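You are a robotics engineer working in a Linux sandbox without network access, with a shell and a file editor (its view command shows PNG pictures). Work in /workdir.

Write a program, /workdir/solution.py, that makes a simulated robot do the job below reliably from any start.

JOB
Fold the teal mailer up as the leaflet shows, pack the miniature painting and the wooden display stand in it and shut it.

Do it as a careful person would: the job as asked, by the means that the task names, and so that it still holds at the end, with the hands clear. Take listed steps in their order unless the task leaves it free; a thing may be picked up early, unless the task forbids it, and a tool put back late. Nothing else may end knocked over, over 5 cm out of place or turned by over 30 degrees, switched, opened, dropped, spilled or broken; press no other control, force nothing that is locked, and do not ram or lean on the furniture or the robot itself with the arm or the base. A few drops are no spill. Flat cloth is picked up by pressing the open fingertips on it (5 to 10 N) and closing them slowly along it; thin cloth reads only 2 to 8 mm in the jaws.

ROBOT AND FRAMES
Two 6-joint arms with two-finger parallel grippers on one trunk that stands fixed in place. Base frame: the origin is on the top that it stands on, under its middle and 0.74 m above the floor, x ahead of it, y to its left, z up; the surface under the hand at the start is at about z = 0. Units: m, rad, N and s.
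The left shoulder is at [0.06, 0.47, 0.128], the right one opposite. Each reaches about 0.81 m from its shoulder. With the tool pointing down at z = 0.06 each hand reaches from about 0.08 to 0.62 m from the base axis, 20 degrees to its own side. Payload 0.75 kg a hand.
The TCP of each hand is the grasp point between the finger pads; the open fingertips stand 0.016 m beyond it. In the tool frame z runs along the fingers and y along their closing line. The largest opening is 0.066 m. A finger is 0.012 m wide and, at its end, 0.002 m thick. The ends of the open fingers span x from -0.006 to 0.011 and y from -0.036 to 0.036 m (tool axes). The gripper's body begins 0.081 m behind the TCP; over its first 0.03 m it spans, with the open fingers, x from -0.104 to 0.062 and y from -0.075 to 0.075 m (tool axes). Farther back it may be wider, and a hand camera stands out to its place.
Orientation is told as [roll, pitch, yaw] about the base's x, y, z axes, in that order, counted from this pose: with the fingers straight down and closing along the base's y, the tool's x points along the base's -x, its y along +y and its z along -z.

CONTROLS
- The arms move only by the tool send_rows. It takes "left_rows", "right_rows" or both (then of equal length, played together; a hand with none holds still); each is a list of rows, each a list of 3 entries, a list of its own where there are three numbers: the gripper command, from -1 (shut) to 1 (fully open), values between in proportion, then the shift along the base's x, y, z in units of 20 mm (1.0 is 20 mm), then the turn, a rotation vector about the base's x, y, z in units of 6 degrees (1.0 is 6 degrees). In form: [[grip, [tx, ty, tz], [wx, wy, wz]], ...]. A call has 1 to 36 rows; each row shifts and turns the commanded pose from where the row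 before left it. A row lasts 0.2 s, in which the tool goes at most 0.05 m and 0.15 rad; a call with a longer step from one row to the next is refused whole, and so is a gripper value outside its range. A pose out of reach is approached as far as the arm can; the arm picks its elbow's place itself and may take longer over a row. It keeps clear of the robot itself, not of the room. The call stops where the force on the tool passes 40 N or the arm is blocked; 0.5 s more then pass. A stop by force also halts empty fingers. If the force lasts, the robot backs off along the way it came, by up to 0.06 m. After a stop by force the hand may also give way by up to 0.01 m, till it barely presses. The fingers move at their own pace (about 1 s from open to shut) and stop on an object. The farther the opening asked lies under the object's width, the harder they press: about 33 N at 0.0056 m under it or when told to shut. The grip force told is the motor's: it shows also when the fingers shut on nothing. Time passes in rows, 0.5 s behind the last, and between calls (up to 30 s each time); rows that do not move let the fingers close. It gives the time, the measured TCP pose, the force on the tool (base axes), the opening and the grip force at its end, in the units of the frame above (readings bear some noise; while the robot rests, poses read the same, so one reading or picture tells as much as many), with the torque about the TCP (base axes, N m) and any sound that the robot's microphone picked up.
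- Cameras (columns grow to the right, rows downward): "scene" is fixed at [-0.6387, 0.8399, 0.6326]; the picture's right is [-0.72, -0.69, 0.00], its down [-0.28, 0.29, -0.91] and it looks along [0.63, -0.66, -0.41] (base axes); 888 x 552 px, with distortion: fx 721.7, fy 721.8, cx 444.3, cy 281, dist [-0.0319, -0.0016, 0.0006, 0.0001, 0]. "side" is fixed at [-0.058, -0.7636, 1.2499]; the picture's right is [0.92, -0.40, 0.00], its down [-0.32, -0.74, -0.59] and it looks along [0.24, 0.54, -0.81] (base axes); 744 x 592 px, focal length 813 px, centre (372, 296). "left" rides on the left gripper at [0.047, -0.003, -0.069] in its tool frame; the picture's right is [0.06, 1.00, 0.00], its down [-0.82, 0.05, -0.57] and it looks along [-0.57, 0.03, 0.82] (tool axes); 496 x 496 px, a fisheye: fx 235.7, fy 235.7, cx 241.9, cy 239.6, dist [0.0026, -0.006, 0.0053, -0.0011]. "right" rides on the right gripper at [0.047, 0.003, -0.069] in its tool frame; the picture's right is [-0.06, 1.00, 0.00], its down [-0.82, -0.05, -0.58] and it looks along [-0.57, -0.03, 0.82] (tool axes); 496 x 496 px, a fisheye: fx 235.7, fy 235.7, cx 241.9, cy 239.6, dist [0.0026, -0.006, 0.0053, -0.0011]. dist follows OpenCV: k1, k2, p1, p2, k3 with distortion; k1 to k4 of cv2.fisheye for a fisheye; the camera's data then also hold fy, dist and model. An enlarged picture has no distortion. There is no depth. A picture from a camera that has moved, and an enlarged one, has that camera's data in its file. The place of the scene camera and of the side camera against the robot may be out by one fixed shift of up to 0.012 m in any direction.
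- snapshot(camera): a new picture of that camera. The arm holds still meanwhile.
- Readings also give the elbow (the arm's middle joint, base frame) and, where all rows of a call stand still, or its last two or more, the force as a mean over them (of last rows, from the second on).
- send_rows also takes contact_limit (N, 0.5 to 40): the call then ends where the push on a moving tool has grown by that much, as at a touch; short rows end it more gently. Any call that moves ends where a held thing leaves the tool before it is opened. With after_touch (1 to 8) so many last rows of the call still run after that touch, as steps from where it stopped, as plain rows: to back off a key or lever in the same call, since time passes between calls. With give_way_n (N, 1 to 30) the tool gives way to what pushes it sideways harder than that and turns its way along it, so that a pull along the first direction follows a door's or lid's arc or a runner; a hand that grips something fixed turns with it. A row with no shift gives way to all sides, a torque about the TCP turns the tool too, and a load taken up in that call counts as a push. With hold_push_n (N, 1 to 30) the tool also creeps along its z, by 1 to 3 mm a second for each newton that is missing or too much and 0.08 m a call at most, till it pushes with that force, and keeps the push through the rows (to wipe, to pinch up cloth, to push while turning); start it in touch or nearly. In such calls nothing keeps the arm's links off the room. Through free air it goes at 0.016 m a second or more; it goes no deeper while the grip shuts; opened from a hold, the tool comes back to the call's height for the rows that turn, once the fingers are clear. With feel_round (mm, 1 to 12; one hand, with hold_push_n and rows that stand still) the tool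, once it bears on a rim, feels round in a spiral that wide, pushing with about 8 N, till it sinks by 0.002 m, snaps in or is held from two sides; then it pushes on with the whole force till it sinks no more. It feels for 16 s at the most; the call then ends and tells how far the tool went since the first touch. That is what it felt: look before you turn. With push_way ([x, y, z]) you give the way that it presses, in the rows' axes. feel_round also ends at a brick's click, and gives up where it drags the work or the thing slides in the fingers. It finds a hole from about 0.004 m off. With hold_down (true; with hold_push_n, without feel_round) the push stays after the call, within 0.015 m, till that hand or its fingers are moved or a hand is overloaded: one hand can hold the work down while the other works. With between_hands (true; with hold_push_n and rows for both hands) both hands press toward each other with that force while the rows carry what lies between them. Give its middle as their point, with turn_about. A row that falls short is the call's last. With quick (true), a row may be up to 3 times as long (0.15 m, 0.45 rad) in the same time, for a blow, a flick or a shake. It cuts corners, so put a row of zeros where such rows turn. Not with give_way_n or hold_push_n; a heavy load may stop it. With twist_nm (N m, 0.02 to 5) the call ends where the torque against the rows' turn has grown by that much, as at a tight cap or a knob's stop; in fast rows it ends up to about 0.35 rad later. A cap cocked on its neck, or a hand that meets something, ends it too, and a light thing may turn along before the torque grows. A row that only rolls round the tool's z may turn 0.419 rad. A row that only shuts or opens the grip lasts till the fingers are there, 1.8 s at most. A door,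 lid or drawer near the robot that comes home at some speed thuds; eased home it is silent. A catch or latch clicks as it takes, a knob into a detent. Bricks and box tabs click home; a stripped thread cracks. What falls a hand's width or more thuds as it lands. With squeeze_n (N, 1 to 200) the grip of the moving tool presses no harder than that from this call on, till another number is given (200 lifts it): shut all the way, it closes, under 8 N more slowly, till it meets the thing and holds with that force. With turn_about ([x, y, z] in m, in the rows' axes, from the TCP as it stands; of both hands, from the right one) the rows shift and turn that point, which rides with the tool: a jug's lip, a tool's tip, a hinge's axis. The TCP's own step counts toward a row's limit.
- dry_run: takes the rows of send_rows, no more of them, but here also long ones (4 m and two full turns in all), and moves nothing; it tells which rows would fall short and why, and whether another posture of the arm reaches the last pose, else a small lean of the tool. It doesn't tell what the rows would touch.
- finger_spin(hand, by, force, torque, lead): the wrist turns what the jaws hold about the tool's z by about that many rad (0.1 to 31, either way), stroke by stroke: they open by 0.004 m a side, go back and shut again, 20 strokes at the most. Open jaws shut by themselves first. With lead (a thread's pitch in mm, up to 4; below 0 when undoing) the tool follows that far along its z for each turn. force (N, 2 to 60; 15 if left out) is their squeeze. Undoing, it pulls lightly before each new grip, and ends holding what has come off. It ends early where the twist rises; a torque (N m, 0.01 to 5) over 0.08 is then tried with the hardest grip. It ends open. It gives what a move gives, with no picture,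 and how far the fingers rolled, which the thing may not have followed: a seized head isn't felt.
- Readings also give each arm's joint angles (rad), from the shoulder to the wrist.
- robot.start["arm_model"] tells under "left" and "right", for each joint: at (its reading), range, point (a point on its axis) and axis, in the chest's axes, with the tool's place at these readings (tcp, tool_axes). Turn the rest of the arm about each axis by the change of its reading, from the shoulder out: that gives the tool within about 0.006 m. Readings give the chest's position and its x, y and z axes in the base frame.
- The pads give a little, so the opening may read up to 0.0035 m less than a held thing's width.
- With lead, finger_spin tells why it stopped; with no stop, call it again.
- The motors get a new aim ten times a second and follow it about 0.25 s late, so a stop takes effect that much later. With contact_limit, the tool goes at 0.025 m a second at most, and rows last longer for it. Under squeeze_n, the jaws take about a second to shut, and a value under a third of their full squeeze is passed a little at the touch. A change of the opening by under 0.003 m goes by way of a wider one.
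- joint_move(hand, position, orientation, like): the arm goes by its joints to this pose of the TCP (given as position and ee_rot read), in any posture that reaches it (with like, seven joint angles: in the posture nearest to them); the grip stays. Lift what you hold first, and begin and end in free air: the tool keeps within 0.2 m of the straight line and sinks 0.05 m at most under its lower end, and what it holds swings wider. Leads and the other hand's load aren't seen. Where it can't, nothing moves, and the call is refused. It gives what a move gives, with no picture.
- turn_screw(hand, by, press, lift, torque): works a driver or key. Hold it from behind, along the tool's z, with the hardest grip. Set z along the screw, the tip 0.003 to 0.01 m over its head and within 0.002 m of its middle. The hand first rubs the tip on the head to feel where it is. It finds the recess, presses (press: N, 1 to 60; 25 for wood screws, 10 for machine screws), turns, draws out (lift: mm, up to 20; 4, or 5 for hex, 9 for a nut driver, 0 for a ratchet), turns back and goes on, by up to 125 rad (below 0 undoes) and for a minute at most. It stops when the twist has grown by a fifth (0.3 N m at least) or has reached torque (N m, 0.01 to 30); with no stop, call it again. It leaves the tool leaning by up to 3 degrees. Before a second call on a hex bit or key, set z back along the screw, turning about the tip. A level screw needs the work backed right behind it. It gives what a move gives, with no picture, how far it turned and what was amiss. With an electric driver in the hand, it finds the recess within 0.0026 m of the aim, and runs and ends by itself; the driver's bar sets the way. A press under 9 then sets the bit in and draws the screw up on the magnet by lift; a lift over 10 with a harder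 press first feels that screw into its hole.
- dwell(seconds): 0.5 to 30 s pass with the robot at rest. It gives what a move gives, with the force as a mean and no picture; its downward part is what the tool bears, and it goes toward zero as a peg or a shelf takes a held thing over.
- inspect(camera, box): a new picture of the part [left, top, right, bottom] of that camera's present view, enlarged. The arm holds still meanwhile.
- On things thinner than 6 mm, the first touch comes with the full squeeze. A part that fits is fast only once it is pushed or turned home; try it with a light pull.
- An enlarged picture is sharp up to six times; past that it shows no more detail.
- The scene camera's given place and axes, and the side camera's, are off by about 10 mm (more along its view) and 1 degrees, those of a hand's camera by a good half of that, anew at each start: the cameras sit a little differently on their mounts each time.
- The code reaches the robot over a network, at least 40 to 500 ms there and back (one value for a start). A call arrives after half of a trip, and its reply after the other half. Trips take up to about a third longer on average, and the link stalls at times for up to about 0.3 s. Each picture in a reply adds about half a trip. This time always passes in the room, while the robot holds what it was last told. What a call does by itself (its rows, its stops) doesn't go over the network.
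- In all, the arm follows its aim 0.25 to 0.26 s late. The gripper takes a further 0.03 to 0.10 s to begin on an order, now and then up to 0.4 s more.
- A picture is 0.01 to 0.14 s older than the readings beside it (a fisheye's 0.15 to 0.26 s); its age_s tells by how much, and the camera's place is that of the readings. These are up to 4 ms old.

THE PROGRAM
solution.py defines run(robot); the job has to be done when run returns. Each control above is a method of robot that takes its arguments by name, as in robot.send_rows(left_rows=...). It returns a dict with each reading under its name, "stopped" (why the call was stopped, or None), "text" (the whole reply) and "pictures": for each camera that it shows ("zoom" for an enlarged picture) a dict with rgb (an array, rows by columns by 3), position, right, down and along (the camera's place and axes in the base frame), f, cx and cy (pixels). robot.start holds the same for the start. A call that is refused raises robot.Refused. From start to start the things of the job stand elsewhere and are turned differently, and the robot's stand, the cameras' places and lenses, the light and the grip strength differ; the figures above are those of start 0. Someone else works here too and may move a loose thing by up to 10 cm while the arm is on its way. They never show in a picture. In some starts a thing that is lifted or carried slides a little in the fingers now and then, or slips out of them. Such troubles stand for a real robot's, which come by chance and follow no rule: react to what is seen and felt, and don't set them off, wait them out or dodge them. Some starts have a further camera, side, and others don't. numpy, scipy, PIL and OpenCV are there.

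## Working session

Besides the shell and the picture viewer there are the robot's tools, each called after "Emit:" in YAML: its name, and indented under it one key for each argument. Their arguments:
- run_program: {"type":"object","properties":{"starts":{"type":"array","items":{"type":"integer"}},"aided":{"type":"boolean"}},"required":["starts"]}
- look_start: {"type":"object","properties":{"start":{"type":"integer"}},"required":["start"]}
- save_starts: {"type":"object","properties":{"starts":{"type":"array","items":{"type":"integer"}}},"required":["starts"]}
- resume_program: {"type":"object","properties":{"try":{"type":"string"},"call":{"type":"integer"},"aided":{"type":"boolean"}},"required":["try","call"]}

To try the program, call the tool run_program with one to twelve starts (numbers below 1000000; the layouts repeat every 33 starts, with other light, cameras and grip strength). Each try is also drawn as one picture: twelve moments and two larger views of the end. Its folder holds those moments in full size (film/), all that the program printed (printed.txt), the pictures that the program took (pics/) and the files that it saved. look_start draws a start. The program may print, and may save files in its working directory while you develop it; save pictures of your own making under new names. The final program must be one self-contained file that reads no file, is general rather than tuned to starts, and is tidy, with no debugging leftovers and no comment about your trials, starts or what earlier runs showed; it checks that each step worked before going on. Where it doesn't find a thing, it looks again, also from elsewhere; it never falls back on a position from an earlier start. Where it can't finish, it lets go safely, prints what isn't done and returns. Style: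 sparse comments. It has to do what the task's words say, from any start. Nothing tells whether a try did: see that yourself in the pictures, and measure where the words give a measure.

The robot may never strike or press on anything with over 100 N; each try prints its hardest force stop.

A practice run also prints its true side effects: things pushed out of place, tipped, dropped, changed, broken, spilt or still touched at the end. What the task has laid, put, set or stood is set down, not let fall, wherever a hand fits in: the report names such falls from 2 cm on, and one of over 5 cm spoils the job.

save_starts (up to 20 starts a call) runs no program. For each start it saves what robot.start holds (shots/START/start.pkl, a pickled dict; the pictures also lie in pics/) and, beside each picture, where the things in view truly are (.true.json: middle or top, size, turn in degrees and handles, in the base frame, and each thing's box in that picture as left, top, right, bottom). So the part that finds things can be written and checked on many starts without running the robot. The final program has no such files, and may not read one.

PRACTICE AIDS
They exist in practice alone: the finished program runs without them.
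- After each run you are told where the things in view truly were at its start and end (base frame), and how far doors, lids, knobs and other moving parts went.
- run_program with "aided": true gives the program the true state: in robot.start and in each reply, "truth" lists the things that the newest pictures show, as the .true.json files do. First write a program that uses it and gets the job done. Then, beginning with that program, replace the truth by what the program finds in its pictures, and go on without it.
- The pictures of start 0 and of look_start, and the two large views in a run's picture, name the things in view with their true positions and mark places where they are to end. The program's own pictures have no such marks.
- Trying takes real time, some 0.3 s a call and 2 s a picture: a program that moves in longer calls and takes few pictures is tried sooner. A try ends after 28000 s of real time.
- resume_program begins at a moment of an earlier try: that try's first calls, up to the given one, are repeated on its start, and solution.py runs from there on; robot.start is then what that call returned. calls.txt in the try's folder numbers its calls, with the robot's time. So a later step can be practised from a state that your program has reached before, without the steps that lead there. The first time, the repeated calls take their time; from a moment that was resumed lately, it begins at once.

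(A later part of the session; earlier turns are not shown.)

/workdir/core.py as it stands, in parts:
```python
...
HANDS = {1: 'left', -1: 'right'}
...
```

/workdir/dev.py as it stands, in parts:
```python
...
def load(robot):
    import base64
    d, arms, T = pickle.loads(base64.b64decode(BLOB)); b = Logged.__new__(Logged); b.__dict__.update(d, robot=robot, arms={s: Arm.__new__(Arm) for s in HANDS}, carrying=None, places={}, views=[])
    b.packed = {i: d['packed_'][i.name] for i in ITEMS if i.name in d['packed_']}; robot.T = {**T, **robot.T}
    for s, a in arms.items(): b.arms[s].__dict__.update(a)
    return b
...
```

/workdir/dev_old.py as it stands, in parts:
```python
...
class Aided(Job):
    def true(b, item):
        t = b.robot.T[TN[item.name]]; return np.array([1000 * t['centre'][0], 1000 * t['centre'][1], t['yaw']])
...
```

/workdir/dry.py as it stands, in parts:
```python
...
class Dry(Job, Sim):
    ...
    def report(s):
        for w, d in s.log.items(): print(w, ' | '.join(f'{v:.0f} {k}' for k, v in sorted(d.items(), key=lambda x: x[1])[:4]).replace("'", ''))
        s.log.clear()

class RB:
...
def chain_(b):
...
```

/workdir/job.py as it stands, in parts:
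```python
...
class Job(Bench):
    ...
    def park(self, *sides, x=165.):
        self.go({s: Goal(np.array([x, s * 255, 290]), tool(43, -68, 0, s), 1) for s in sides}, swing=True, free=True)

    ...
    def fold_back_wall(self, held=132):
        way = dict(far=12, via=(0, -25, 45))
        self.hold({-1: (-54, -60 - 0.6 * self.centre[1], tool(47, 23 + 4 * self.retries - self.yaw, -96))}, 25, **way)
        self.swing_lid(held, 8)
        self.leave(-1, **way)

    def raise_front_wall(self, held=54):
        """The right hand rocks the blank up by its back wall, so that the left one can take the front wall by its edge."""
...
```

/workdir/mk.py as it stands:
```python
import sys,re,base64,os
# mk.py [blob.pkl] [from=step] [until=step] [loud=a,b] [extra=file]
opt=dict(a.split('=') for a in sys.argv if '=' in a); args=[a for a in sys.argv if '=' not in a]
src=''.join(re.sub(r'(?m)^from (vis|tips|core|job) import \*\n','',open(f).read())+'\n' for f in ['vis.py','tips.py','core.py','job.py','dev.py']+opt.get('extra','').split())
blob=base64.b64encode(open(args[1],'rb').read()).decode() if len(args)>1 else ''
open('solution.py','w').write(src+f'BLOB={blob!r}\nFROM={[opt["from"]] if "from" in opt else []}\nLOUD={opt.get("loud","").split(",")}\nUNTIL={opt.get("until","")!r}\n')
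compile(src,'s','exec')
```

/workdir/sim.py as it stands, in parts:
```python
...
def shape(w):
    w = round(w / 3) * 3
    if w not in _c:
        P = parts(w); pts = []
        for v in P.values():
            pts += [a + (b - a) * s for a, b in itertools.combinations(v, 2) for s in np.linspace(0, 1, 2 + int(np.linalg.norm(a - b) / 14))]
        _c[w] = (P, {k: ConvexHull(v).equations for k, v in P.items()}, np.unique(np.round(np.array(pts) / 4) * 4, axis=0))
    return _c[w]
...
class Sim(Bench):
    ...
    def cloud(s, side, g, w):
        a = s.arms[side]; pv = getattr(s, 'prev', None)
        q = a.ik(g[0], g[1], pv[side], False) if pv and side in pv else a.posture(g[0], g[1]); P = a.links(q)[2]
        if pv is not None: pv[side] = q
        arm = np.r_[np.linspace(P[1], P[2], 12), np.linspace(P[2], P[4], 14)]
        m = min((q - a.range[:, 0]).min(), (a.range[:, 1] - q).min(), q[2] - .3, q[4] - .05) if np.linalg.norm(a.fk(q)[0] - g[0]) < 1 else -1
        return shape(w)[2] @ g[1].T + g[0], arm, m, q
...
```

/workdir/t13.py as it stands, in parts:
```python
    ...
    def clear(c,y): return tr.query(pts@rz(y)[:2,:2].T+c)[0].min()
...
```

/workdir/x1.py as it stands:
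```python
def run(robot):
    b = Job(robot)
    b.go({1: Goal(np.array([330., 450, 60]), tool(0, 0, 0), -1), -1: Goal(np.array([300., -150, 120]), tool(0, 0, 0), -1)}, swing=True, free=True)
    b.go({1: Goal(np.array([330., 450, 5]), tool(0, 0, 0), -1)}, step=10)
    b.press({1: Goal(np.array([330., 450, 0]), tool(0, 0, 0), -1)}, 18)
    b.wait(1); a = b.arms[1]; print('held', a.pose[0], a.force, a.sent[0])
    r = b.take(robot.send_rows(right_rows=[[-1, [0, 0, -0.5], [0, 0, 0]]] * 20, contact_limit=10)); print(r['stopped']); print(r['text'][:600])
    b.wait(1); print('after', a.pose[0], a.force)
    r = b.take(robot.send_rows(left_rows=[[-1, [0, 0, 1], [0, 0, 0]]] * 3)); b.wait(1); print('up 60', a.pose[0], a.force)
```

```bash
cd /workdir && for s in 241 105 196; do echo == $s; grep -A14 "> drag" runs/089_start$s/log.txt | tail -12 | cut -c1-150; done
```

```text
== 241
90 R[109 -45 34] e[2 2 -1] F[1 0 1] w0.0  
91 R[113 -44 14] e[1 1 7] F[-1 -3 10] w0.0 B=30 Lid=17 ro=2 rw=12 M=248,6,21,-7,t17 
92 L[-128 100 95] e[1 0 -3] F[0 0 2] w66.0 Lid=18 M=248,7,22,-7,t18 
93 L[-85 67 74] e[2 1 0] F[0 3 1] w66.0  
94 L[-87 66 74] e[0 0 0] F[0 3 1] w16.6 B=35 Lid=19 M=250,6,28,-7,t23 
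95 R[111 -56 75] e[-1 1 -1] F[2 0 -2] w0.0 F=5 B=44 Lid=10 lo=1 ro=1 rw=4 M=250,5,30,-7,t25 
96 L[-90 64 34] e[-1 -2 3] F[-2 -1 4] w2.2 F=47 B=32 Lid=6 rw=1 M=244,4,5,-8,t3 
97 dwell F=48 M=244,4,4,-8,t2
98 L[-96 65 27] e[-1 -1 1] F[0 -1 2] w42.7 F=23 lo=0 M=246,4,2,-7,t0 
99 L[-127 92 54] e[-1 -3 1] F[0 -3 -2] w42.7  
> raise the front wall @104    
UNTIL F=23 B=32 Lid=6 lw=28 ro=1 rw=1 M=246,4,2,-7,t0
== 105
130 R[102 -46 38] e[-2 0 0] F[1 0 2] w0.0  
131 R[110 -46 11] e[-2 -1 0] F[-5 -5 5] w0.0 B=35 Lid=5 ro=1 rw=7 M=252,45,32,1,t27 
132 L[-129 102 95] e[1 2 -3] F[1 -2 2] w66.0 B=33 lfe=-1 rw=6 M=251,45,29,1,t24 
133 L[-88 66 75] e[-1 0 1] F[0 3 2] w66.0 M=251,45,29,1,t25 
134 L[-88 64 74] e[-1 -2 0] F[-1 2 1] w2.1 F=4 rw=7 M=251,46,29,1,t25 
135 R[111 -56 78] e[-1 1 -2] F[1 1 -3] w0.0 B=36 Lid=2 rw=2 M=251,45,30,1,t24 
136 L[-90 64 34] e[-1 -2 2] F[-2 0 3] w2.0 F=48 Lid=0 rw=1 M=246,45,3,0,t1 
137 dwell F=49
138 L[-93 66 27] e[1 0 1] F[1 2 1] w42.6 F=24 B=37 ro=0 M=251,46,2,1,t0 
139 L[-123 93 53] e[2 -1 0] F[0 -3 -2] w42.6  
> raise the front wall @144    
UNTIL F=24 B=37 lfe=-1 lw=24 rw=1 M=251,46,2,1,t0
== 196
126 R[108 -45 35] e[3 2 -2] F[0 1 1] w0.0  
127 R[113 -43 13] e[1 2 4] F[1 -1 6] w0.0 Lid=10 ro=2 M=249,17,28,0,t23 
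128 L[-129 105 97] e[1 4 -1] F[0 -1 2] w66.1 Lid=12 M=249,17,29,0,t24 
129 L[-86 65 73] e[1 -1 -1] F[1 3 1] w66.1  
130 L[-87 62 73] e[0 -4 0] F[-1 -2 0] w1.9 F=4 M=250,17,30,0,t25 
131 R[114 -56 76] e[2 1 -2] F[1 0 -2] w0.0 B=38 Lid=6 ro=1 M=249,17,30,0,t25 
132 L[-91 62 36] e[-2 -4 5] F[-1 -2 4] w2.2 F=46 B=36 Lid=4 M=243,16,6,-1,t4 
133 dwell F=47 M=243,17,5,-1,t3
134 L[-96 64 27] e[-1 -2 1] F[1 2 2] w42.3 F=23 M=244,17,2,-1,t0 
135 L[-126 92 54] e[-1 -2 1] F[-1 -4 -2] w42.3  
> raise the front wall @140    
UNTIL F=23 B=36 Lid=4 lw=27 ro=1 M=244,17,2,-1,t0
```

```bash
cd /workdir && echo "WORKPLACE[:2] = 244, 10; WORK_YAW = -6" > x1.py && python3 mk.py loud=roll_in until=roll_in_the_left extra=x1.py
```

```text
(no output)
```

Emit:
run_program:
  starts: [241,274,307,109]
  aided: true

```text
start 241: the program ran to its end; ended at 551 s after 239 calls; force stops 0; side effects: none; picture: runs/090_start241/film.png
truly, at the start (base frame, m): teal mailer middle [0.158, 0.003, 0.002], turned -93.0 degrees; miniature painting middle [0.434, 0.265, 0.008], turned -21.0 degrees; teal mailer inside top [0.162, 0.002, 0.003], turned -93.0 degrees; wooden display stand middle [0.146, -0.337, 0.008], turned -123.0 degrees; teal mailer left lid wing middle [0.361, 0.112, 0.002], turned to 0.0 degrees (shut 90.0, open 0.0); teal mailer left back ear middle [0.263, 0.132, 0.002], turned to 0.0 degrees (shut 90.0, open 0.0); teal mailer lid middle [0.352, -0.008, 0.002], turned to -0.0 degrees (shut 90.0, open 0.0); leaflet middle [0.485, -0.361, 0.133], turned -93.0 degrees; blue colour block middle [0.488, 0.17, 0.008], turned -177.0 degrees; orange colour block middle [0.288, -0.29, 0.008], turned -7.0 degrees; teal mailer back wall middle [0.256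, -0.003, 0.002], turned to -0.0 degrees (shut 90.0, open 0.0); teal mailer right lid wing middle [0.347, -0.129, 0.002], turned to 0.0 degrees (shut 90.0, open 0.0); teal mailer tuck flap middle [0.445, -0.014, 0.002], turned to -0.0 degrees (shut 90.0, open 0.0); teal mailer left outer wall middle [0.166, 0.142, 0.002], turned to 0.0 degrees (shut 90.0, open 0.0); teal mailer right back ear middle [0.247, -0.137, 0.002], turned to 0.0 degrees (shut 90.0, open 0.0); teal mailer left wall top middle [0.168, 0.177, 0.002], turned to 0.0 degrees (shut 90.0, open 0.0)
truly, at the end (base frame, m): teal mailer middle [0.237, 0.003, 0.002], turned -98.0 degrees; miniature painting middle [0.434, 0.265, 0.008], turned -21.0 degrees; teal mailer inside top [0.241, 0.002, 0.003], turned -98.0 degrees; wooden display stand middle [0.146, -0.337, 0.008], turned -123.0 degrees; teal mailer right lid wing middle [0.298, -0.128, 0.128], turned to -1.3 degrees (shut 90.0, open 0.0); teal mailer left lid wing middle [0.313, 0.104, 0.127], turned to 51.0 degrees (shut 90.0, open 0.0); teal mailer left inner wall middle [0.254, 0.12, 0.07], turned to 65.3 degrees (shut 90.0, open 0.0); teal mailer left wall top middle [0.258, 0.148, 0.054], turned to 40.6 degrees (shut 90.0, open 0.0); teal mailer left front ear middle [0.213, 0.116, 0.034], turned to 83.2 degrees (shut 90.0, open 0.0); teal mailer tuck flap middle [0.309, -0.008, 0.219], turned to 0.2 degrees (shut 90.0, open 0.0); teal mailer left outer wall middle [0.255, 0.129, 0.026], turned to 51.6 degrees (shut 90.0, open 0.0); teal mailer right inner wall middle [0.206, -0.204, 0.002], turned to -0.0 degrees (shut 90.0, open 0.0); teal mailer right front ear middle [0.181, -0.102, 0.034], turned to 77.1 degrees (shut 90.0, open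 0.0); teal mailer right wall top middle [0.211, -0.17, 0.002], turned to -0.0 degrees (shut 90.0, open 0.0); teal mailer right back ear middle [0.267, -0.114, 0.039], turned to 78.8 degrees (shut 90.0, open 0.0); orange colour block middle [0.288, -0.29, 0.008], turned -7.0 degrees
truly, parts that move: teal mailer left lid wing turns from 90 (shut) to 0 (open) degrees: 0 at the start, 0 to 98.3 on the way, 51 at the end; teal mailer left back ear turns from 90 (shut) to 0 (open) degrees: 0 at the start, 0 to 135.7 on the way, 79.1 at the end; teal mailer lid turns from 90 (shut) to 0 (open) degrees: -0 at the start, -0.6 to 42 on the way, 20.3 at the end; teal mailer back wall turns from 90 (shut) to 0 (open) degrees: -0 at the start, -0.1 to 126.5 on the way, 73.8 at the end; teal mailer right lid wing turns from 90 (shut) to 0 (open) degrees: 0 at the start, -3.9 to 9.7 on the way, -1.3 at the end; teal mailer tuck flap turns from 90 (shut) to 0 (open) degrees: -0 at the start, -0 to 0.3 on the way, 0.2 at the end; teal mailer left outer wall turns from 90 (shut) to 0 (open) degrees: 0 at the start, 0 to 91.3 on the way, 51.6 at the end; teal mailer right back ear turns from 90 (shut) to 0 (open) degrees: 0 at the start, 0 to 134.3 on the way, 78.8 at the end

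start 274: the program ran to its end; ended at 537 s after 238 calls; force stops 0; side effects: none; picture: runs/090_start274/film.png
truly, at the start (base frame, m): teal mailer middle [0.158, 0.003, 0.002], turned -93.0 degrees; miniature painting middle [0.434, 0.264, 0.008], turned -21.0 degrees; teal mailer inside top [0.162, 0.002, 0.003], turned -93.0 degrees; wooden display stand middle [0.146, -0.337, 0.008], turned -123.0 degrees; teal mailer left lid wing middle [0.361, 0.112, 0.002], turned to 0.0 degrees (shut 90.0, open 0.0); teal mailer left back ear middle [0.263, 0.132, 0.002], turned to 0.0 degrees (shut 90.0, open 0.0); teal mailer lid middle [0.352, -0.009, 0.002], turned to -0.0 degrees (shut 90.0, open 0.0); teal mailer back wall middle [0.256, -0.003, 0.002], turned to -0.0 degrees (shut 90.0, open 0.0); teal mailer tuck flap middle [0.445, -0.014, 0.002], turned to -0.0 degrees (shut 90.0, open 0.0); blue colour block middle [0.488, 0.17, 0.008], turned -177.0 degrees; teal mailer right lid wing middle [0.347, -0.129, 0.002], turned to 0.0 degrees (shut 90.0, open 0.0); teal mailer left outer wall middle [0.166, 0.142, 0.002], turned to 0.0 degrees (shut 90.0, open 0.0); teal mailer right back ear middle [0.247, -0.138, 0.002], turned to 0.0 degrees (shut 90.0, open 0.0); teal mailer left wall top middle [0.168, 0.177, 0.002], turned to 0.0 degrees (shut 90.0, open 0.0); teal mailer left inner wall middle [0.17, 0.211, 0.002], turned to 0.0 degrees (shut 90.0, open 0.0); orange colour block middle [0.288, -0.29, 0.008], turned -7.0 degrees
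truly, at the end (base frame, m): teal mailer middle [0.254, -0.001, 0.002], turned -102.0 degrees; miniature painting middle [0.434, 0.264, 0.008], turned -21.0 degrees; teal mailer inside top [0.258, -0.002, 0.003], turned -102.0 degrees; wooden display stand middle [0.146, -0.337, 0.008], turned -123.0 degrees; teal mailer right lid wing middle [0.291, -0.132, 0.131], turned to 0.4 degrees (shut 90.0, open 0.0); teal mailer left lid wing middle [0.332, 0.103, 0.13], turned to 26.6 degrees (shut 90.0, open 0.0); teal mailer left wall top middle [0.277, 0.102, 0.065], turned to 79.8 degrees (shut 90.0, open 0.0); teal mailer tuck flap middle [0.308, -0.012, 0.221], turned to 0.2 degrees (shut 90.0, open 0.0); teal mailer left front ear middle [0.238, 0.11, 0.034], turned to 89.6 degrees (shut 90.0, open 0.0); teal mailer right inner wall middle [0.21, -0.205, 0.002], turned to -0.0 degrees (shut 90.0, open 0.0); teal mailer right front ear middle [0.192, -0.101, 0.034], turned to 78.3 degrees (shut 90.0, open 0.0); orange colour block middle [0.288, -0.29, 0.008], turned -7.0 degrees; teal mailer right wall top middle [0.217, -0.172, 0.002], turned to -0.0 degrees (shut 90.0, open 0.0); teal mailer left outer wall middle [0.278, 0.105, 0.033], turned to 89.6 degrees (shut 90.0, open 0.0); teal mailer left inner wall middle [0.276, 0.098, 0.035], turned to 99.4 degrees (shut 90.0, open 0.0); teal mailer right back ear middle [0.269, -0.117, 0.034], turned to 78.5 degrees (shut 90.0, open 0.0)
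truly, parts that move: teal mailer left lid wing turns from 90 (shut) to 0 (open) degrees: 0 at the start, 0 to 49.8 on the way, 26.6 at the end; teal mailer left back ear turns from 90 (shut) to 0 (open) degrees: 0 at the start, 0 to 135.9 on the way, 89.6 at the end; teal mailer lid turns from 90 (shut) to 0 (open) degrees: -0 at the start, -0.5 to 21.7 on the way, 9.3 at the end; teal mailer back wall turns from 90 (shut) to 0 (open) degrees: -0 at the start, -0.1 to 125.8 on the way, 86.1 at the end; teal mailer tuck flap turns from 90 (shut) to 0 (open) degrees: -0 at the start, -0 to 0.3 on the way, 0.2 at the end; teal mailer right lid wing turns from 90 (shut) to 0 (open) degrees: 0 at the start, 0 to 9.3 on the way, 0.4 at the end; teal mailer left outer wall turns from 90 (shut) to 0 (open) degrees: 0 at the start, 0 to 90.4 on the way, 89.6 at the end; teal mailer right back ear turns from 90 (shut) to 0 (open) degrees: 0 at the start, 0 to 140.2 on the way, 78.5 at the end

start 307: the program ran to its end; ended at 518 s after 241 calls; force stops 0; side effects: none; picture: runs/090_start307/film.png
truly, at the start (base frame, m): teal mailer middle [0.158, 0.003, 0.002], turned -93.0 degrees; miniature painting middle [0.434, 0.264, 0.008], turned -21.0 degrees; teal mailer inside top [0.162, 0.002, 0.003], turned -93.0 degrees; wooden display stand middle [0.146, -0.337, 0.008], turned -123.0 degrees; teal mailer left lid wing middle [0.361, 0.112, 0.002], turned to 0.0 degrees (shut 90.0, open 0.0); blue colour block middle [0.488, 0.17, 0.008], turned -177.0 degrees; teal mailer left back ear middle [0.263, 0.132, 0.002], turned to 0.0 degrees (shut 90.0, open 0.0); teal mailer lid middle [0.352, -0.009, 0.002], turned to -0.0 degrees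 (shut 90.0, open 0.0); teal mailer tuck flap middle [0.445, -0.014, 0.002], turned to -0.0 degrees (shut 90.0, open 0.0); teal mailer right lid wing middle [0.347, -0.129, 0.002], turned to 0.0 degrees (shut 90.0, open 0.0); teal mailer right back ear middle [0.247, -0.138, 0.002], turned to 0.0 degrees (shut 90.0, open 0.0); orange colour block middle [0.288, -0.29, 0.008], turned -7.0 degrees; teal mailer back wall middle [0.256, -0.003, 0.002], turned to -0.0 degrees (shut 90.0, open 0.0); teal mailer left wall top middle [0.168, 0.177, 0.002], turned to 0.0 degrees (shut 90.0, open 0.0); teal mailer left inner wall middle [0.17, 0.211, 0.002], turned to 0.0 degrees (shut 90.0, open 0.0); teal mailer left outer wall middle [0.166, 0.142, 0.002], turned to 0.0 degrees (shut 90.0, open 0.0)
truly, at the end (base frame, m): teal mailer middle [0.254, -0.005, 0.002], turned -101.0 degrees; miniature painting middle [0.434, 0.264, 0.008], turned -21.0 degrees; teal mailer inside top [0.258, -0.006, 0.003], turned -101.0 degrees; wooden display stand middle [0.146, -0.337, 0.008], turned -123.0 degrees; teal mailer right lid wing middle [0.294, -0.135, 0.131], turned to -0.1 degrees (shut 90.0, open 0.0); teal mailer left lid wing middle [0.328, 0.101, 0.13], turned to 25.9 degrees (shut 90.0, open 0.0); teal mailer tuck flap middle [0.308, -0.015, 0.222], turned to 0.2 degrees (shut 90.0, open 0.0); teal mailer left wall top middle [0.273, 0.098, 0.065], turned to 81.1 degrees (shut 90.0, open 0.0); teal mailer right inner wall middle [0.215, -0.211, 0.002], turned to -0.0 degrees (shut 90.0, open 0.0); teal mailer left front ear middle [0.235, 0.105, 0.034], turned to 89.6 degrees (shut 90.0, open 0.0); teal mailer right front ear middle [0.194, -0.107, 0.034], turned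 to 77.8 degrees (shut 90.0, open 0.0); teal mailer right wall top middle [0.221, -0.177, 0.002], turned to -0.1 degrees (shut 90.0, open 0.0); orange colour block middle [0.288, -0.29, 0.008], turned -7.0 degrees; teal mailer right back ear middle [0.271, -0.12, 0.033], turned to 80.2 degrees (shut 90.0, open 0.0); teal mailer left outer wall middle [0.274, 0.102, 0.033], turned to 89.6 degrees (shut 90.0, open 0.0); teal mailer left inner wall middle [0.272, 0.095, 0.035], turned to 98.2 degrees (shut 90.0, open 0.0)
truly, parts that move: teal mailer left lid wing turns from 90 (shut) to 0 (open) degrees: 0 at the start, 0 to 50.1 on the way, 25.9 at the end; teal mailer left back ear turns from 90 (shut) to 0 (open) degrees: 0 at the start, 0 to 137.5 on the way, 89.6 at the end; teal mailer lid turns from 90 (shut) to 0 (open) degrees: -0 at the start, -0.5 to 19.1 on the way, 7.2 at the end; teal mailer tuck flap turns from 90 (shut) to 0 (open) degrees: -0 at the start, -0 to 0.2 on the way, 0.2 at the end; teal mailer right lid wing turns from 90 (shut) to 0 (open) degrees: 0 at the start, -0.1 to 12 on the way, -0.1 at the end; teal mailer right back ear turns from 90 (shut) to 0 (open) degrees: 0 at the start, 0 to 139.7 on the way, 80.2 at the end; teal mailer back wall turns from 90 (shut) to 0 (open) degrees: -0 at the start, -0.1 to 128.4 on the way, 87.4 at the end; teal mailer left wall top turns from 90 (shut) to 0 (open) degrees: 0 at the start, 0 to 99.1 on the way, 81.1 at the end

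start 109: the program ran to its end; ended at 1036 s after 470 calls; force stops 14, the hardest at 64 N; side effects: none; picture: runs/090_start109/film.png
truly, at the start (base frame, m): teal mailer middle [0.158, 0.003, 0.002], turned -93.0 degrees; miniature painting middle [0.434, 0.264, 0.008], turned -21.0 degrees; teal mailer inside top [0.162, 0.002, 0.003], turned -93.0 degrees; wooden display stand middle [0.146, -0.337, 0.008], turned -123.0 degrees; teal mailer right lid wing middle [0.347, -0.129, 0.002], turned to 0.0 degrees (shut 90.0, open 0.0); orange colour block middle [0.288, -0.29, 0.008], turned -7.0 degrees; leaflet middle [0.485, -0.361, 0.133], turned -93.0 degrees; teal mailer left lid wing middle [0.361, 0.112, 0.002], turned to 0.0 degrees (shut 90.0, open 0.0); teal mailer right back ear middle [0.247, -0.138, 0.002], turned to 0.0 degrees (shut 90.0, open 0.0); teal mailer left back ear middle [0.263, 0.132, 0.002], turned to 0.0 degrees (shut 90.0, open 0.0); teal mailer lid middle [0.352, -0.009, 0.002], turned to -0.0 degrees (shut 90.0, open 0.0); blue colour block middle [0.488, 0.17, 0.008], turned -177.0 degrees; teal mailer back wall middle [0.256, -0.003, 0.002], turned to -0.0 degrees (shut 90.0, open 0.0); teal mailer tuck flap middle [0.445, -0.014, 0.002], turned to -0.0 degrees (shut 90.0, open 0.0); teal mailer left outer wall middle [0.166, 0.142, 0.002], turned to 0.0 degrees (shut 90.0, open 0.0); teal mailer left wall top middle [0.168, 0.177, 0.002], turned to 0.0 degrees (shut 90.0, open 0.0)
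truly, at the end (base frame, m): teal mailer middle [0.243, -0.002, 0.002], turned -110.0 degrees; miniature painting middle [0.434, 0.264, 0.008], turned -21.0 degrees; teal mailer inside top [0.247, -0.003, 0.003], turned -110.0 degrees; wooden display stand middle [0.146, -0.337, 0.008], turned -123.0 degrees; teal mailer right lid wing middle [0.299, -0.15, 0.125], turned to 1.5 degrees (shut 90.0, open 0.0); teal mailer left inner wall middle [0.283, 0.111, 0.079], turned to 73.7 degrees (shut 90.0, open 0.0); teal mailer left wall top middle [0.292, 0.133, 0.058], turned to 13.3 degrees (shut 90.0, open 0.0); teal mailer tuck flap middle [0.356, -0.042, 0.215], turned to 0.2 degrees (shut 90.0, open 0.0); teal mailer left front ear middle [0.238, 0.118, 0.038], turned to 79.0 degrees (shut 90.0, open 0.0); teal mailer right inner wall middle [0.172, -0.198, 0.002], turned to -0.0 degrees (shut 90.0, open 0.0); teal mailer right back ear middle [0.253, -0.123, 0.041], turned to 78.0 degrees (shut 90.0, open 0.0); teal mailer left lid wing middle [0.352, 0.065, 0.129], turned to 83.9 degrees (shut 90.0, open 0.0); teal mailer right front ear middle [0.162, -0.091, 0.038], turned to 78.1 degrees (shut 90.0, open 0.0); teal mailer right wall top middle [0.184, -0.166, 0.002], turned to -0.0 degrees (shut 90.0, open 0.0); orange colour block middle [0.29, -0.295, 0.008], turned -5.0 degrees; teal mailer left outer wall middle [0.286, 0.116, 0.028], turned to 57.5 degrees (shut 90.0, open 0.0)
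truly, parts that move: teal mailer right lid wing turns from 90 (shut) to 0 (open) degrees: 0 at the start, -2.6 to 9.6 on the way, 1.5 at the end; teal mailer left lid wing turns from 90 (shut) to 0 (open) degrees: 0 at the start, 0 to 164.2 on the way, 83.9 at the end; teal mailer right back ear turns from 90 (shut) to 0 (open) degrees: 0 at the start, 0 to 139 on the way, 78 at the end; teal mailer left back ear turns from 90 (shut) to 0 (open) degrees: 0 at the start, 0 to 143.3 on the way, 79.9 at the end; teal mailer lid turns from 90 (shut) to 0 (open) degrees: -0 at the start, -0.6 to 26.5 on the way, 12 at the end; teal mailer back wall turns from 90 (shut) to 0 (open) degrees: -0 at the start, -0.1 to 123 on the way, 73.4 at the end; teal mailer tuck flap turns from 90 (shut) to 0 (open) degrees: -0 at the start, -0 to 0.3 on the way, 0.2 at the end; teal mailer left outer wall turns from 90 (shut) to 0 (open) degrees: 0 at the start, 0 to 95.6 on the way, 57.5 at the end
```

```bash
cd /workdir && for s in 241 274 307; do echo == $s; grep "> raise the front" runs/090_start$s/log.txt| cut -c1-150; grep -A40 "> raise the left wall" runs/090_start$s/log.txt | grep -v "^[0-9]* dwell" | head -$([ $s = 241 ] && echo 26 || echo 13) | cut -c1-150; done; echo == 109; grep "^>" runs/090_start109/log.txt | cut -c1-150 | sed -n '4,16p'
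```

```text
== 241
> raise the front wall @105 F=23 B=32 Lid=7 ro=1 rw=1 M=249,4,2,-8,t0   
> raise the left wall @212 F=86 lfe=83 lo=45 lt=1 li=1 ro=1 M=252,6,2,-8,t0   
213 R[116 -164 114] e[0 -2 -2] F[0 1 2] w39.5 Lid=7 
214 R[106 -81 92] e[-1 1 0] F[-3 -2 2] w39.5  
215 R[107 -81 91] e[0 1 0] F[-3 -2 2] w1.8 M=252,7,2,-8,t0 
216 R[85 -81 98] e[1 1 0] F[4 2 -2] w1.8 B=76 Lid=9 M=254,6,2,-8,t0 
217 R[85 -81 98] e[1 1 0] F[3 5 7] w1.8 B=77 
218 R[85 -81 98] e[1 1 0] F[3 5 7] w1.8 Lid=10 M=254,6,2,-9,t0 
219 L[-2 246 78] e[0 0 1] F[0 0 2] w0.0  
220 L[-1 223 66] e[-1 0 -1] F[-4 2 -1] w0.0  
221 L[1 127 101] e[-1 -2 0] F[-3 4 1] w63.9 B=65 Lid=19 lfe=90 lbe=91 lo=90 lt=7 li=6 lw=32 ro=0 M=248,0,2,-10,t0 
222 R[66 -88 99] e[6 -6 -1] F[2 -4 12] w1.9 B=80 Lid=21 lbe=90 lt=8 li=7 M=248,1,2,-9,t0 
223 L[2 106 85] e[0 0 -1] F[0 2 3] w54.8 B=81 Lid=20 lbe=91 lt=32 li=13 
224 L[3 95 65] e[1 3 0] F[-4 6 4] w48.1 F=85 lfe=91 lbe=94 lt=66 li=14 lw=45 
225 L[4 92 59] e[3 4 1] F[-4 8 6] w45.3 F=84 B=82 Lid=19 lfe=102 lbe=97 lo=91 lt=72 li=27 lw=63 
226 L[5 91 55] e[4 1 8] F[-7 10 14] w40.6 Lid=18 lt=71 li=40 lw=74 
228 L[3 89 39] e[3 -3 12] F[-7 7 15] w37.7 Lid=25 lfe=89 lbe=89 lo=88 lt=72 li=68 lw=98 M=249,1,4,-10,t2 
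229 L[3 89 32] e[3 -5 17] F[-6 5 23] w32.1 Lid=33 lfe=90 lbe=92 lo=90 lt=69 li=83 lw=97 M=250,1,8,-10,t6 
230 L[3 99 29] e[3 -6 15] F[-1 -1 13] w8.3 B=83 Lid=36 lbe=90 li=111 lw=86 M=250,1,11,-10,t8 
231 L[2 99 28] e[2 -6 15] F[-4 4 32] w8.2 M=250,1,10,-10,t8 
232 L[0 98 23] e[0 -5 9] F[-6 7 12] w13.2 Lid=42 lt=64 li=112 lw=89 rw=-4 M=251,1,14,-11,t11 
233 L[-18 103 90] e[0 -1 -2] F[0 0 -2] w29.6 B=82 Lid=28 lfe=89 lbe=89 lo=86 lt=53 li=78 lw=77 ro=2 rw=-1 M=238,2,11,-8,t8 
234 R[55 -195 136] e[3 1 1] F[3 2 -2] w35.9 B=74 Lid=20 lfe=83 lbe=79 lo=52 lt=41 li=65 lw=51 M=237,3,2,-8,t0 
> roll in the left wall @239   {lfe: 7, lbe: 10, lo: 41, lt: 54, li: 33, lw: -10} 
UNTIL F=85 B=74 Lid=20 lfe=83 lbe=79 lo=52 lt=41 li=65 lw=51 rfe=77 rbe=79 ro=2 rw=-1 M=237,3,2,-8,t0
== 274
> raise the front wall @104 F=22 B=34 Lid=8 rw=1 M=250,3,2,-8,t0   
> raise the left wall @211 F=86 lfe=83 lo=44 lt=1 li=1   
212 R[117 -163 115] e[-1 0 -1] F[0 -1 1] w39.3  
213 R[106 -82 89] e[-2 0 -2] F[-3 -2 2] w39.3  
214 R[108 -81 89] e[0 1 -2] F[-3 -1 0] w2.1  
215 R[84 -82 99] e[1 0 1] F[3 2 -3] w1.8 B=77 Lid=9 M=255,0,3,-8,t1 
216 R[83 -84 97] e[0 -2 -1] F[3 3 7] w1.8 Lid=10 M=255,0,2,-8,t0 
217 R[86 -84 97] e[3 -2 -1] F[1 0 15] w1.8 B=75 Lid=12 
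218 L[-4 245 77] e[-2 -1 2] F[1 0 2] w0.1 B=74 lfe=82 M=255,0,2,-9,t0 
219 L[-1 224 65] e[-1 1 -1] F[-3 2 -1] w0.1  
220 L[2 128 102] e[0 0 1] F[-2 4 1] w60.6 B=73 Lid=13 lfe=90 lbe=91 lo=90 lt=8 li=6 rbe=78 M=255,-1,2,-9,t0 
221 R[67 -87 98] e[8 -5 0] F[6 4 11] w2.2 B=84 Lid=16 lbe=90 li=7 M=254,-2,2,-9,t0 
222 L[3 107 86] e[1 1 0] F[0 1 6] w54.9 Lid=18 lt=31 li=13 M=254,-3,2,-9,t0 
223 L[10 98 70] e[8 6 4] F[-7 13 12] w48.4 B=83 Lid=21 lt=61 li=11 lw=32 M=257,-3,2,-11,t1 
== 307
> raise the front wall @105 F=23 B=34 Lid=6 ro=1 rw=1 M=253,5,2,-7,t0   
> raise the left wall @214 F=86 B=65 lfe=82 lo=43 lt=1 li=1 M=251,-2,2,-7,t0   
215 R[113 -166 118] e[0 -3 0] F[1 1 2] w39.6  
216 R[100 -80 92] e[-4 2 0] F[-3 -2 1] w39.6  
217 R[106 -81 93] e[2 1 0] F[-3 -2 1] w1.8  
218 R[86 -82 99] e[1 0 0] F[3 2 -2] w1.8 B=77 Lid=7 M=252,-4,2,-7,t0 
219 R[86 -83 99] e[1 -1 0] F[3 4 7] w1.8 M=252,-4,2,-8,t0 
220 R[86 -83 99] e[1 -1 0] F[3 4 7] w1.8  
221 L[-4 246 76] e[-2 0 1] F[1 0 2] w0.0  
222 L[1 224 66] e[0 0 1] F[-3 4 0] w0.0  
223 L[1 129 99] e[-1 0 -1] F[-3 4 0] w61.2 B=76 Lid=8 lfe=90 lbe=91 lo=90 lt=8 li=6 M=252,-5,2,-8,t0 
224 R[68 -84 100] e[7 -2 0] F[5 4 12] w2.1 B=85 Lid=13 lbe=90 li=7 
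225 L[2 107 85] e[0 1 -1] F[1 1 4] w54.7 B=86 Lid=14 lt=34 li=13 M=252,-6,2,-8,t0 
226 L[8 97 71] e[6 5 5] F[-5 10 10] w48.5 F=84 B=83 Lid=18 lt=59 li=11 lw=33 M=255,-6,2,-10,t0 
== 109
> lift the lid @86 B=34 lw=27 M=159,-3,2,-5,t0   
> drag @104 B=31 M=247,2,2,-8,t0   
> raise the front wall @120 F=23 B=33 Lid=8 lo=1 rw=1 M=250,4,2,-9,t0   
> fold up the back wall @135 lo=0   
> fold up the back wall @150 B=32 M=249,4,2,-9,t0   
> fold up the back wall @165 M=248,4,2,-10,t0   
> fold up the back wall @180 rfe=1   
> fold up the back wall @197 F=21 B=69 Lid=10 lw=34 rfe=-1 rw=-1 M=249,5,2,-9,t0   
> fold up the front wall @217 F=87 B=68 Lid=9 lfe=-14 rfe=-14 M=250,5,2,-10,t0   
> fold in the left ears @245 F=79 B=60 lfe=76 lbe=76 lw=33 M=250,4,2,-10,t0   
> fold in the right ears @274 F=78 B=61 lfe=74 lo=1 rfe=79 rbe=78 M=250,4,2,-9,t0   
> raise the left wall @289 F=86 lfe=83 lo=44 lt=1 li=1 M=253,3,2,-9,t0   
> roll in the left wall @311   {B: -10, lw: -16} 
```

```bash
cd /workdir && grep -n "Backing\|stopped\|reach" runs/090_start109/log.txt | head -8 | cut -c1-200; cat > d29.py <<'E'
from dry import *
for x in (195,210,225):
  for y in (10,35,60):
    row=[]
    for yaw in (-4,4,12,20):
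        b=Dry(x,y,yaw); b.robot=RB(); b.every=2; b.checking=False; b.park(1,-1); b.checking=True; b.angles={'back':33,('wing',1):25}; b.log.clear()
        try:
            b.raise_front_wall()
            bad=sorted((round(v),k) for w,d in b.log.items() for k,v in d.items() if v<8 and any(t in k for t in('pole','joint','other','leaf','wall')))
            row.append(str(bad[:2]).replace("'",'') if bad else 'ok')
        except Stuck as e: row.append('STUCK '+str(e)[4:9])
    print(x,y,' | '.join(row))
E
python3 d29.py
```

```text
6:61 L[204 126 21] e[141 15 -129] F[3 -2 -2] w29.5 lw=23 M=159,-2,2,-5,t0 stopped in row 5 (right hand): the force on the tool passed its limit at 40
7:Backing off: a hand was stopped on its way.
12:126 L[169 178 136] e[8 31 27] F[-1 -1 -1] w38.1  stopped in row 3 (left hand): the force on the tool passed its limit at 49 
13:Backing off: a hand was stopped on its way.
14:128 L[166 214 196] e[-28 -34 -7] F[5 1 2] w60.7  stopped in row 5 (left hand): the force on the tool passed its limit at 53 
16:141 L[169 196 137] e[7 49 29] F[5 -3 0] w37.8  stopped in row 2 (left hand): the force on the tool passed its limit at 50 
17:Backing off: a hand was stopped on its way.
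18:143 L[164 212 189] e[-33 -47 -19] F[-3 2 3] w60.8  stopped in row 5 (left hand): the force on the tool passed its limit at 49 
195 10 ok | [(-6, L dummy pole), (-6, L dummy pole)] | [(-24, L dummy pole), (-18, L dummy pole)] | [(-26, L dummy pole), (-23, L dummy pole)]
195 35 ok | ok | [(-10, L dummy pole), (-9, L dummy pole)] | [(-26, L dummy pole), (-22, L dummy pole)]
195 60 ok | ok | [(7, L dummy pole), (7, L dummy pole)] | [(-13, L dummy pole), (-13, L dummy pole)]
210 10 ok | [(-6, L dummy pole), (-6, L dummy pole)] | [(-26, L dummy pole), (-25, L dummy pole)] | [(-27, L dummy pole), (-25, L dummy pole)]
210 35 ok | ok | [(-12, L dummy pole), (-12, L dummy pole)] | [(-27, L dummy pole), (-24, L dummy pole)]
210 60 ok | ok | [(6, L dummy pole), (6, L dummy pole)] | [(-15, L dummy pole), (-15, L dummy pole)]
225 10 ok | [(-8, L dummy pole), (-8, L dummy pole)] | [(-26, L dummy pole), (-26, L dummy pole)] | [(-25, L dummy pole), (-23, L dummy pole)]
225 35 ok | ok | [(-12, L dummy pole), (-12, L dummy pole)] | [(-26, L dummy pole), (-24, L dummy pole)]
225 60 ok | ok | [(6, L dummy pole), (6, L dummy pole)] | [(-18, L dummy pole), (-18, L dummy pole)]
```

```bash
cd /workdir && ls runs/090_start109/film; sed -n '121,130p;138,144p;153,159p;168,174p' runs/090_start109/calls.txt | tr '\n' ';'; sed -n 1,26p runs/090_start109/log.txt | cut -c1-220; python3 - <<'E'
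from dry import *
for pose in [(250,4,-9),(240,14,-4)]:
    b=Dry(*pose); b.robot=RB(); b.every=1; b.checking=False; b.park(1,-1); b.checking=True; b.angles={'back':33,'lid':8,'front':23,('wing',1):27}; b.log.clear()
    b.fold_back_wall(); b.report()
E
```

```text
00_0s.png
01_56s.png
02_92s.png
03_147s.png
04_218s.png
05_328s.png
06_452s.png
07_604s.png
08_710s.png
09_834s.png
10_920s.png
11_1036s.png
121 225.7 s send_rows;122 227.1 s send_rows;123 229.0 s send_rows;124 230.2 s send_rows;125 233.2 s send_rows;126 234.3 s send_rows;127 235.6 s send_rows;128 237.2 s send_rows;129 238.5 s send_rows;130 240.2 s send_rows;138 264.3 s send_rows;139 265.7 s send_rows;140 268.6 s send_rows;141 269.6 s send_rows;142 270.9 s send_rows;143 272.4 s send_rows;144 273.7 s send_rows;153 300.6 s send_rows;154 301.9 s send_rows;155 304.7 s send_rows;156 305.8 s send_rows;157 307.1 s send_rows;158 308.7 s send_rows;159 310.0 s send_rows;168 339.4 s send_rows;169 340.7 s send_rows;170 344.1 s send_rows;171 345.1 s send_rows;172 346.4 s send_rows;173 348.0 s send_rows;174 349.3 s send_rows;cal 24 [158.   3.  -3.] [-7.1  3.6  0.3] sights [2.2 0.5] [2.8 0.2]
  survey painting [434. 264. -21.] [-11.   9.  -3.]
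  survey display stand [ 146. -337. -123.] [-2.  4.  3.]
> clear the workplace @36 M=158,3,2,-3,t0   
> pry up the left wing @54 lw=22 M=159,-2,2,-4,t0   
61 L[204 126 21] e[141 15 -129] F[3 -2 -2] w29.5 lw=23 M=159,-2,2,-5,t0 stopped in row 5 (right hand): the force on the tool passed its limit at 40
Backing off: a hand was stopped on its way.
> lift the lid @70 M=158,-2,2,-5,t0   
> lift the lid @86 B=34 lw=27 M=159,-3,2,-5,t0   
> drag @104 B=31 M=247,2,2,-8,t0   
> raise the front wall @120 F=23 B=33 Lid=8 lo=1 rw=1 M=250,4,2,-9,t0   
126 L[169 178 136] e[8 31 27] F[-1 -1 -1] w38.1  stopped in row 3 (left hand): the force on the tool passed its limit at 49 
Backing off: a hand was stopped on its way.
128 L[166 214 196] e[-28 -34 -7] F[5 1 2] w60.7  stopped in row 5 (left hand): the force on the tool passed its limit at 53 
> fold up the back wall @135 lo=0   
141 L[169 196 137] e[7 49 29] F[5 -3 0] w37.8  stopped in row 2 (left hand): the force on the tool passed its limit at 50 
Backing off: a hand was stopped on its way.
143 L[164 212 189] e[-33 -47 -19] F[-3 2 3] w60.8  stopped in row 5 (left hand): the force on the tool passed its limit at 49 
> fold up the back wall @150 B=32 M=249,4,2,-9,t0   
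156 L[175 201 154] e[13 54 47] F[-1 0 -1] w37.7  stopped in row 2 (left hand): the force on the tool passed its limit at 64 
Backing off: a hand was stopped on its way.
158 L[164 219 195] e[-33 -52 -28] F[-1 2 3] w60.7  stopped in row 5 (left hand): the force on the tool passed its limit at 55 
> fold up the back wall @165 M=248,4,2,-10,t0   
170 L[174 200 156] e[-6 4 2] F[-32 9 0] w37.6 F=22 
171 L[169 193 133] e[6 45 27] F[3 -1 0] w37.6 M=248,4,2,-9,t0 stopped in row 2 (left hand): the force on the tool passed its limit at 62 
Backing off: a hand was stopped on its way.
swing_lid:114 1 R fin-1 front | 3 R fin-1 (frontear, -1)
swing_lid:114 0 R fin-1 front | 2 R fin-1 (frontear, -1)
```

```bash
cd /workdir && sed -n 1,75p sim.py | cut -c1-250; python3 - <<'E'
import glob,json
for f in sorted(glob.glob('shots/*/pics/*side*.true.json')+glob.glob('shots/*/pics/*scene*.true.json'))[:3]: print(f)
E
```

```text
from core import *
import pickle, itertools
from scipy.spatial import ConvexHull
np.set_printoptions(precision=1, suppress=True, linewidth=200)
def inside(poly, pts):
    a = np.asarray(poly, float); b = np.roll(a, -1, 0); x, y = pts[:, :1], pts[:, 1:2]
    cross = (a[:, 1] > y) != (b[:, 1] > y)
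    at = a[:, 0] + (y - a[:, 1]) * (b[:, 0] - a[:, 0]) / (b[:, 1] - a[:, 1] + 1e-12)
    return (cross & (x < at)).sum(1) % 2 == 1
START = pickle.load(open('shots/23/start.pkl', 'rb'))
class R0: start = START
def box(x, y, z): return np.array(list(itertools.product(x, y, z)), float)
def parts(w):
    P = {}
    for s in (1, -1):
        def ring(d): return [(x, s * y, 15.5 - d) for x in (-1.5 - d * .364, 9.5 + d * .25) for y in (w / 2 + d * .087, min(w / 2 + 2.5 + d * .445, w / 2 + 40))]
        P['tip%+d' % s] = np.array(ring(0) + ring(22)); P['fin%+d' % s] = np.array(ring(22) + ring(84) + ring(96))
    P['rail'] = box((-41, 29), (-76, 76), (-81, -104)); P['fish'] = box((29, 64), (-20, 20), (-70, -100))
    P['dummy'] = box((-65, -120), (-23, 23), (-90, -138)); P['brk'] = box((-30, -70), (-15, 15), (-104, -130))
    P['wrist'] = box((-33, 33), (-35, 35), (-104, -215))
    return {k: v - TIP for k, v in P.items()}
_c = {}
def shape(w):
    w = round(w / 3) * 3
    if w not in _c:
        P = parts(w); pts = []
        for v in P.values():
            pts += [a + (b - a) * s for a, b in itertools.combinations(v, 2) for s in np.linspace(0, 1, 2 + int(np.linalg.norm(a - b) / 14))]
        _c[w] = (P, {k: ConvexHull(v).equations for k, v in P.items()}, np.unique(np.round(np.array(pts) / 4) * 4, axis=0))
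    return _c[w]
GRID = {}
for n, P in PANELS.items():
    o = np.array(P[3], float); g = np.array([(x, y) for x in np.arange(o[:, 0].min(), o[:, 0].max(), 9) for y in np.arange(o[:, 1].min() + .1, o[:, 1].max(), 9)])
    e = np.concatenate([np.linspace(a, b, 2 + int(np.linalg.norm(a - b) / 4)) for a, b in zip(o, np.roll(o, -1, 0))])
    g = np.r_[g[inside(o, g)], e]; GRID[n] = np.c_[g, np.full(len(g), 1.5)]
POLE = np.array([(50 * cs(a), 50 * sn(a), z) for a in range(0, 360, 20) for z in range(0, 90, 12)] + [(48 - .36 * z + 25 * cs(a), 25 * sn(a), z) for a in range(0, 360, 30) for z in range(85, 500, 12)])
SHOULDER = np.array([(60 + 72 * cs(a), q * 470 + 72 * sn(a), z) for q in (1, -1) for a in range(0, 360, 20) for z in range(0, 200, 14)])
LEAF = np.array([(425 + .4 * z, y, z) for y in range(-500, -60, 15) for z in range(0, 270, 15)])
WALL = np.array([(650, y, z) for y in range(-200, 700, 20) for z in range(0, 420, 20)])
class Sim(Bench):
    def __init__(s, x=240, y=0, yaw=0):
        Bench.__init__(s, R0); s.centre, s.yaw = np.array([x, y, 0.]), yaw
    def dist(s, g, w, X, skip=()):
        P, E, _ = shape(w); x = (X - g[0]) @ g[1]
        return min(((x @ e[:, :3].T + e[:, 3]).max(1).min(), k) for k, e in E.items() if k[:3] not in skip)
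    def cloud(s, side, g, w):
        a = s.arms[side]; pv = getattr(s, 'prev', None)
        q = a.ik(g[0], g[1], pv[side], False) if pv and side in pv else a.posture(g[0], g[1]); P = a.links(q)[2]
        if pv is not None: pv[side] = q
        arm = np.r_[np.linspace(P[1], P[2], 12), np.linspace(P[2], P[4], 14)]
        m = min((q - a.range[:, 0]).min(), (a.range[:, 1] - q).min(), q[2] - .3, q[4] - .05) if np.linalg.norm(a.fk(q)[0] - g[0]) < 1 else -1
        return shape(w)[2] @ g[1].T + g[0], arm, m, q
    def check(s, hands, angles, touch={}):
        """hands: side -> (goal, width); touch: side -> {panel: parts that may touch}. Returns {what: clearance}."""
        placed = fold(angles); M = rz(s.yaw); out = {}
        X = {n: (GRID[n] @ placed[n][0].T + placed[n][1]) @ M.T + s.centre for n in PANELS}
        C = {side: s.cloud(side, g, w) for side, (g, w) in hands.items()}
        for side, (g, w) in hands.items():
            h = HANDS[side][0].upper(); pts, arm, m, q = C[side]; out[h + ' joint'] = (m - .05) * 70
            z, k = min(((v @ g[1].T + g[0])[:, 2].min(), k) for k, v in shape(w)[0].items() if k[:3] != 'tip'); out[f'{h} {k} table'] = z + (8 if k[:3] == 'fin' else -3)
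            for nm, O in (('pole', POLE), ('leaf', LEAF), ('wall', WALL)):
                d, k = s.dist(g, w, O); out[f'{h} {k} {nm}'] = d - 5
                out[f'{h} arm {nm}'] = np.linalg.norm(arm[:, None] - O[::3], axis=2).min() - 35
            for nm, O in getattr(s, 'things', {}).items():
                if np.linalg.norm(O[0] - g[0]) < 260: d, k = s.dist(g, w, O); out[f'{h} {k} THING{nm}'] = d
            d, k = s.dist(g, w, SHOULDER); out[f'{h} {k} shoulder'] = d - 5
            for n in PANELS:
                if X[n][:, 2].max() < 5: continue
                d, k = s.dist(g, w, X[n], touch.get(side, {}).get(n, ())); out[f'{h} {k} {n}'] = d - 1.5
                out[f'{h} arm {n}'] = np.linalg.norm(arm[12:, None] - X[n][::5], axis=2).min() - 32
            if -side in hands:
                d, k = s.dist(g, w, C[-side][0]); out[f'{h} {k} other'] = d - 8
                d, k = s.dist(g, w, C[-side][1]); out[f'{h} {k} otherarm'] = d - 40
        return out
    def worst(s, frames):
shots/0/pics/000_scene.true.json
shots/0/pics/000_side.true.json
shots/1/pics/000_scene.true.json
```

```bash
cd /workdir && cat > d30.py <<'E'
from dry import *
class D(Dry):
    def check(s, hands, angles, touch={}):
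        out={}
        for side,(g,w) in hands.items():
            pts,arm,m,q=s.cloud(side,g,w)
            k,x=max(((k,(v@g[1].T+g[0])[:,0].max()) for k,v in shape(w)[0].items()),key=lambda t:t[1])
            out[HANDS[side][0]+k]=500-x; out[HANDS[side][0]+'arm']=500-35-arm[:,0].max()
        return out
for pose in [(250,4,-9),(244,8,-7),(240,14,-4),(230,14,-4)]:
    b=D(*pose); b.robot=RB(); b.every=1; b.checking=False; b.park(1,-1); b.checking=True; b.angles={'back':33,('wing',1):27}; b.log.clear()
    for st in chain_(b): pass
    print(pose, [(w,*min((round(500-v),k) if 0 else (-round(500-v),k) for k,v in d.items())) for w,d in b.log.items() if min(d.values())<-30])
E
python3 d30.py; python3 - <<'E'
import json,collections
c=collections.Counter()
import glob
for i in range(33):
    T={}
    for f in glob.glob(f'shots/{i}/pics/*.true.json'):
        j=json.load(open(f)); j=j if isinstance(j,list) else j.get('things',j.get('truth'))
        T.update({t['name']:t for t in j})
    print(i,[ [round(x*1000) for x in T[n]['centre'][:2]] for n in ('leaflet','orange colour block') if n in T],end='; ')
E
```

```text
(250, 4, -9) [('swing_lid:114', -626, 'ldummy'), ('swing_lid:115', -601, 'ldummy')]
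(244, 8, -7) [('swing_lid:114', -612, 'ldummy'), ('swing_lid:115', -589, 'ldummy')]
(240, 14, -4) [('swing_lid:114', -596, 'ldummy'), ('swing_lid:115', -576, 'ldummy')]
(230, 14, -4) [('swing_lid:114', -586, 'ldummy'), ('swing_lid:115', -566, 'ldummy')]
0 [[338, -240]]; 1 [[543, -283], [338, -240]]; 2 [[338, -240]]; 3 [[543, -284], [338, -240]]; 4 [[288, -340]]; 5 [[338, -240]]; 6 [[338, -240]]; 7 [[338, -240]]; 8 [[338, -290]]; 9 []; 10 []; 11 []; 12 [[338, -240]]; 13 [[523, -355], [338, -290]]; 14 [[338, -240]]; 15 [[338, -240]]; 16 []; 17 [[338, -240]]; 18 [[338, -240]]; 19 [[288, -240]]; 20 []; 21 [[338, -240]]; 22 [[543, -382], [338, -290]]; 23 [[338, -240]]; 24 [[338, -240]]; 25 []; 26 []; 27 []; 28 [[338, -240]]; 29 [[338, -340]]; 30 [[338, -290]]; 31 []; 32 [[338, -240]]; 
```

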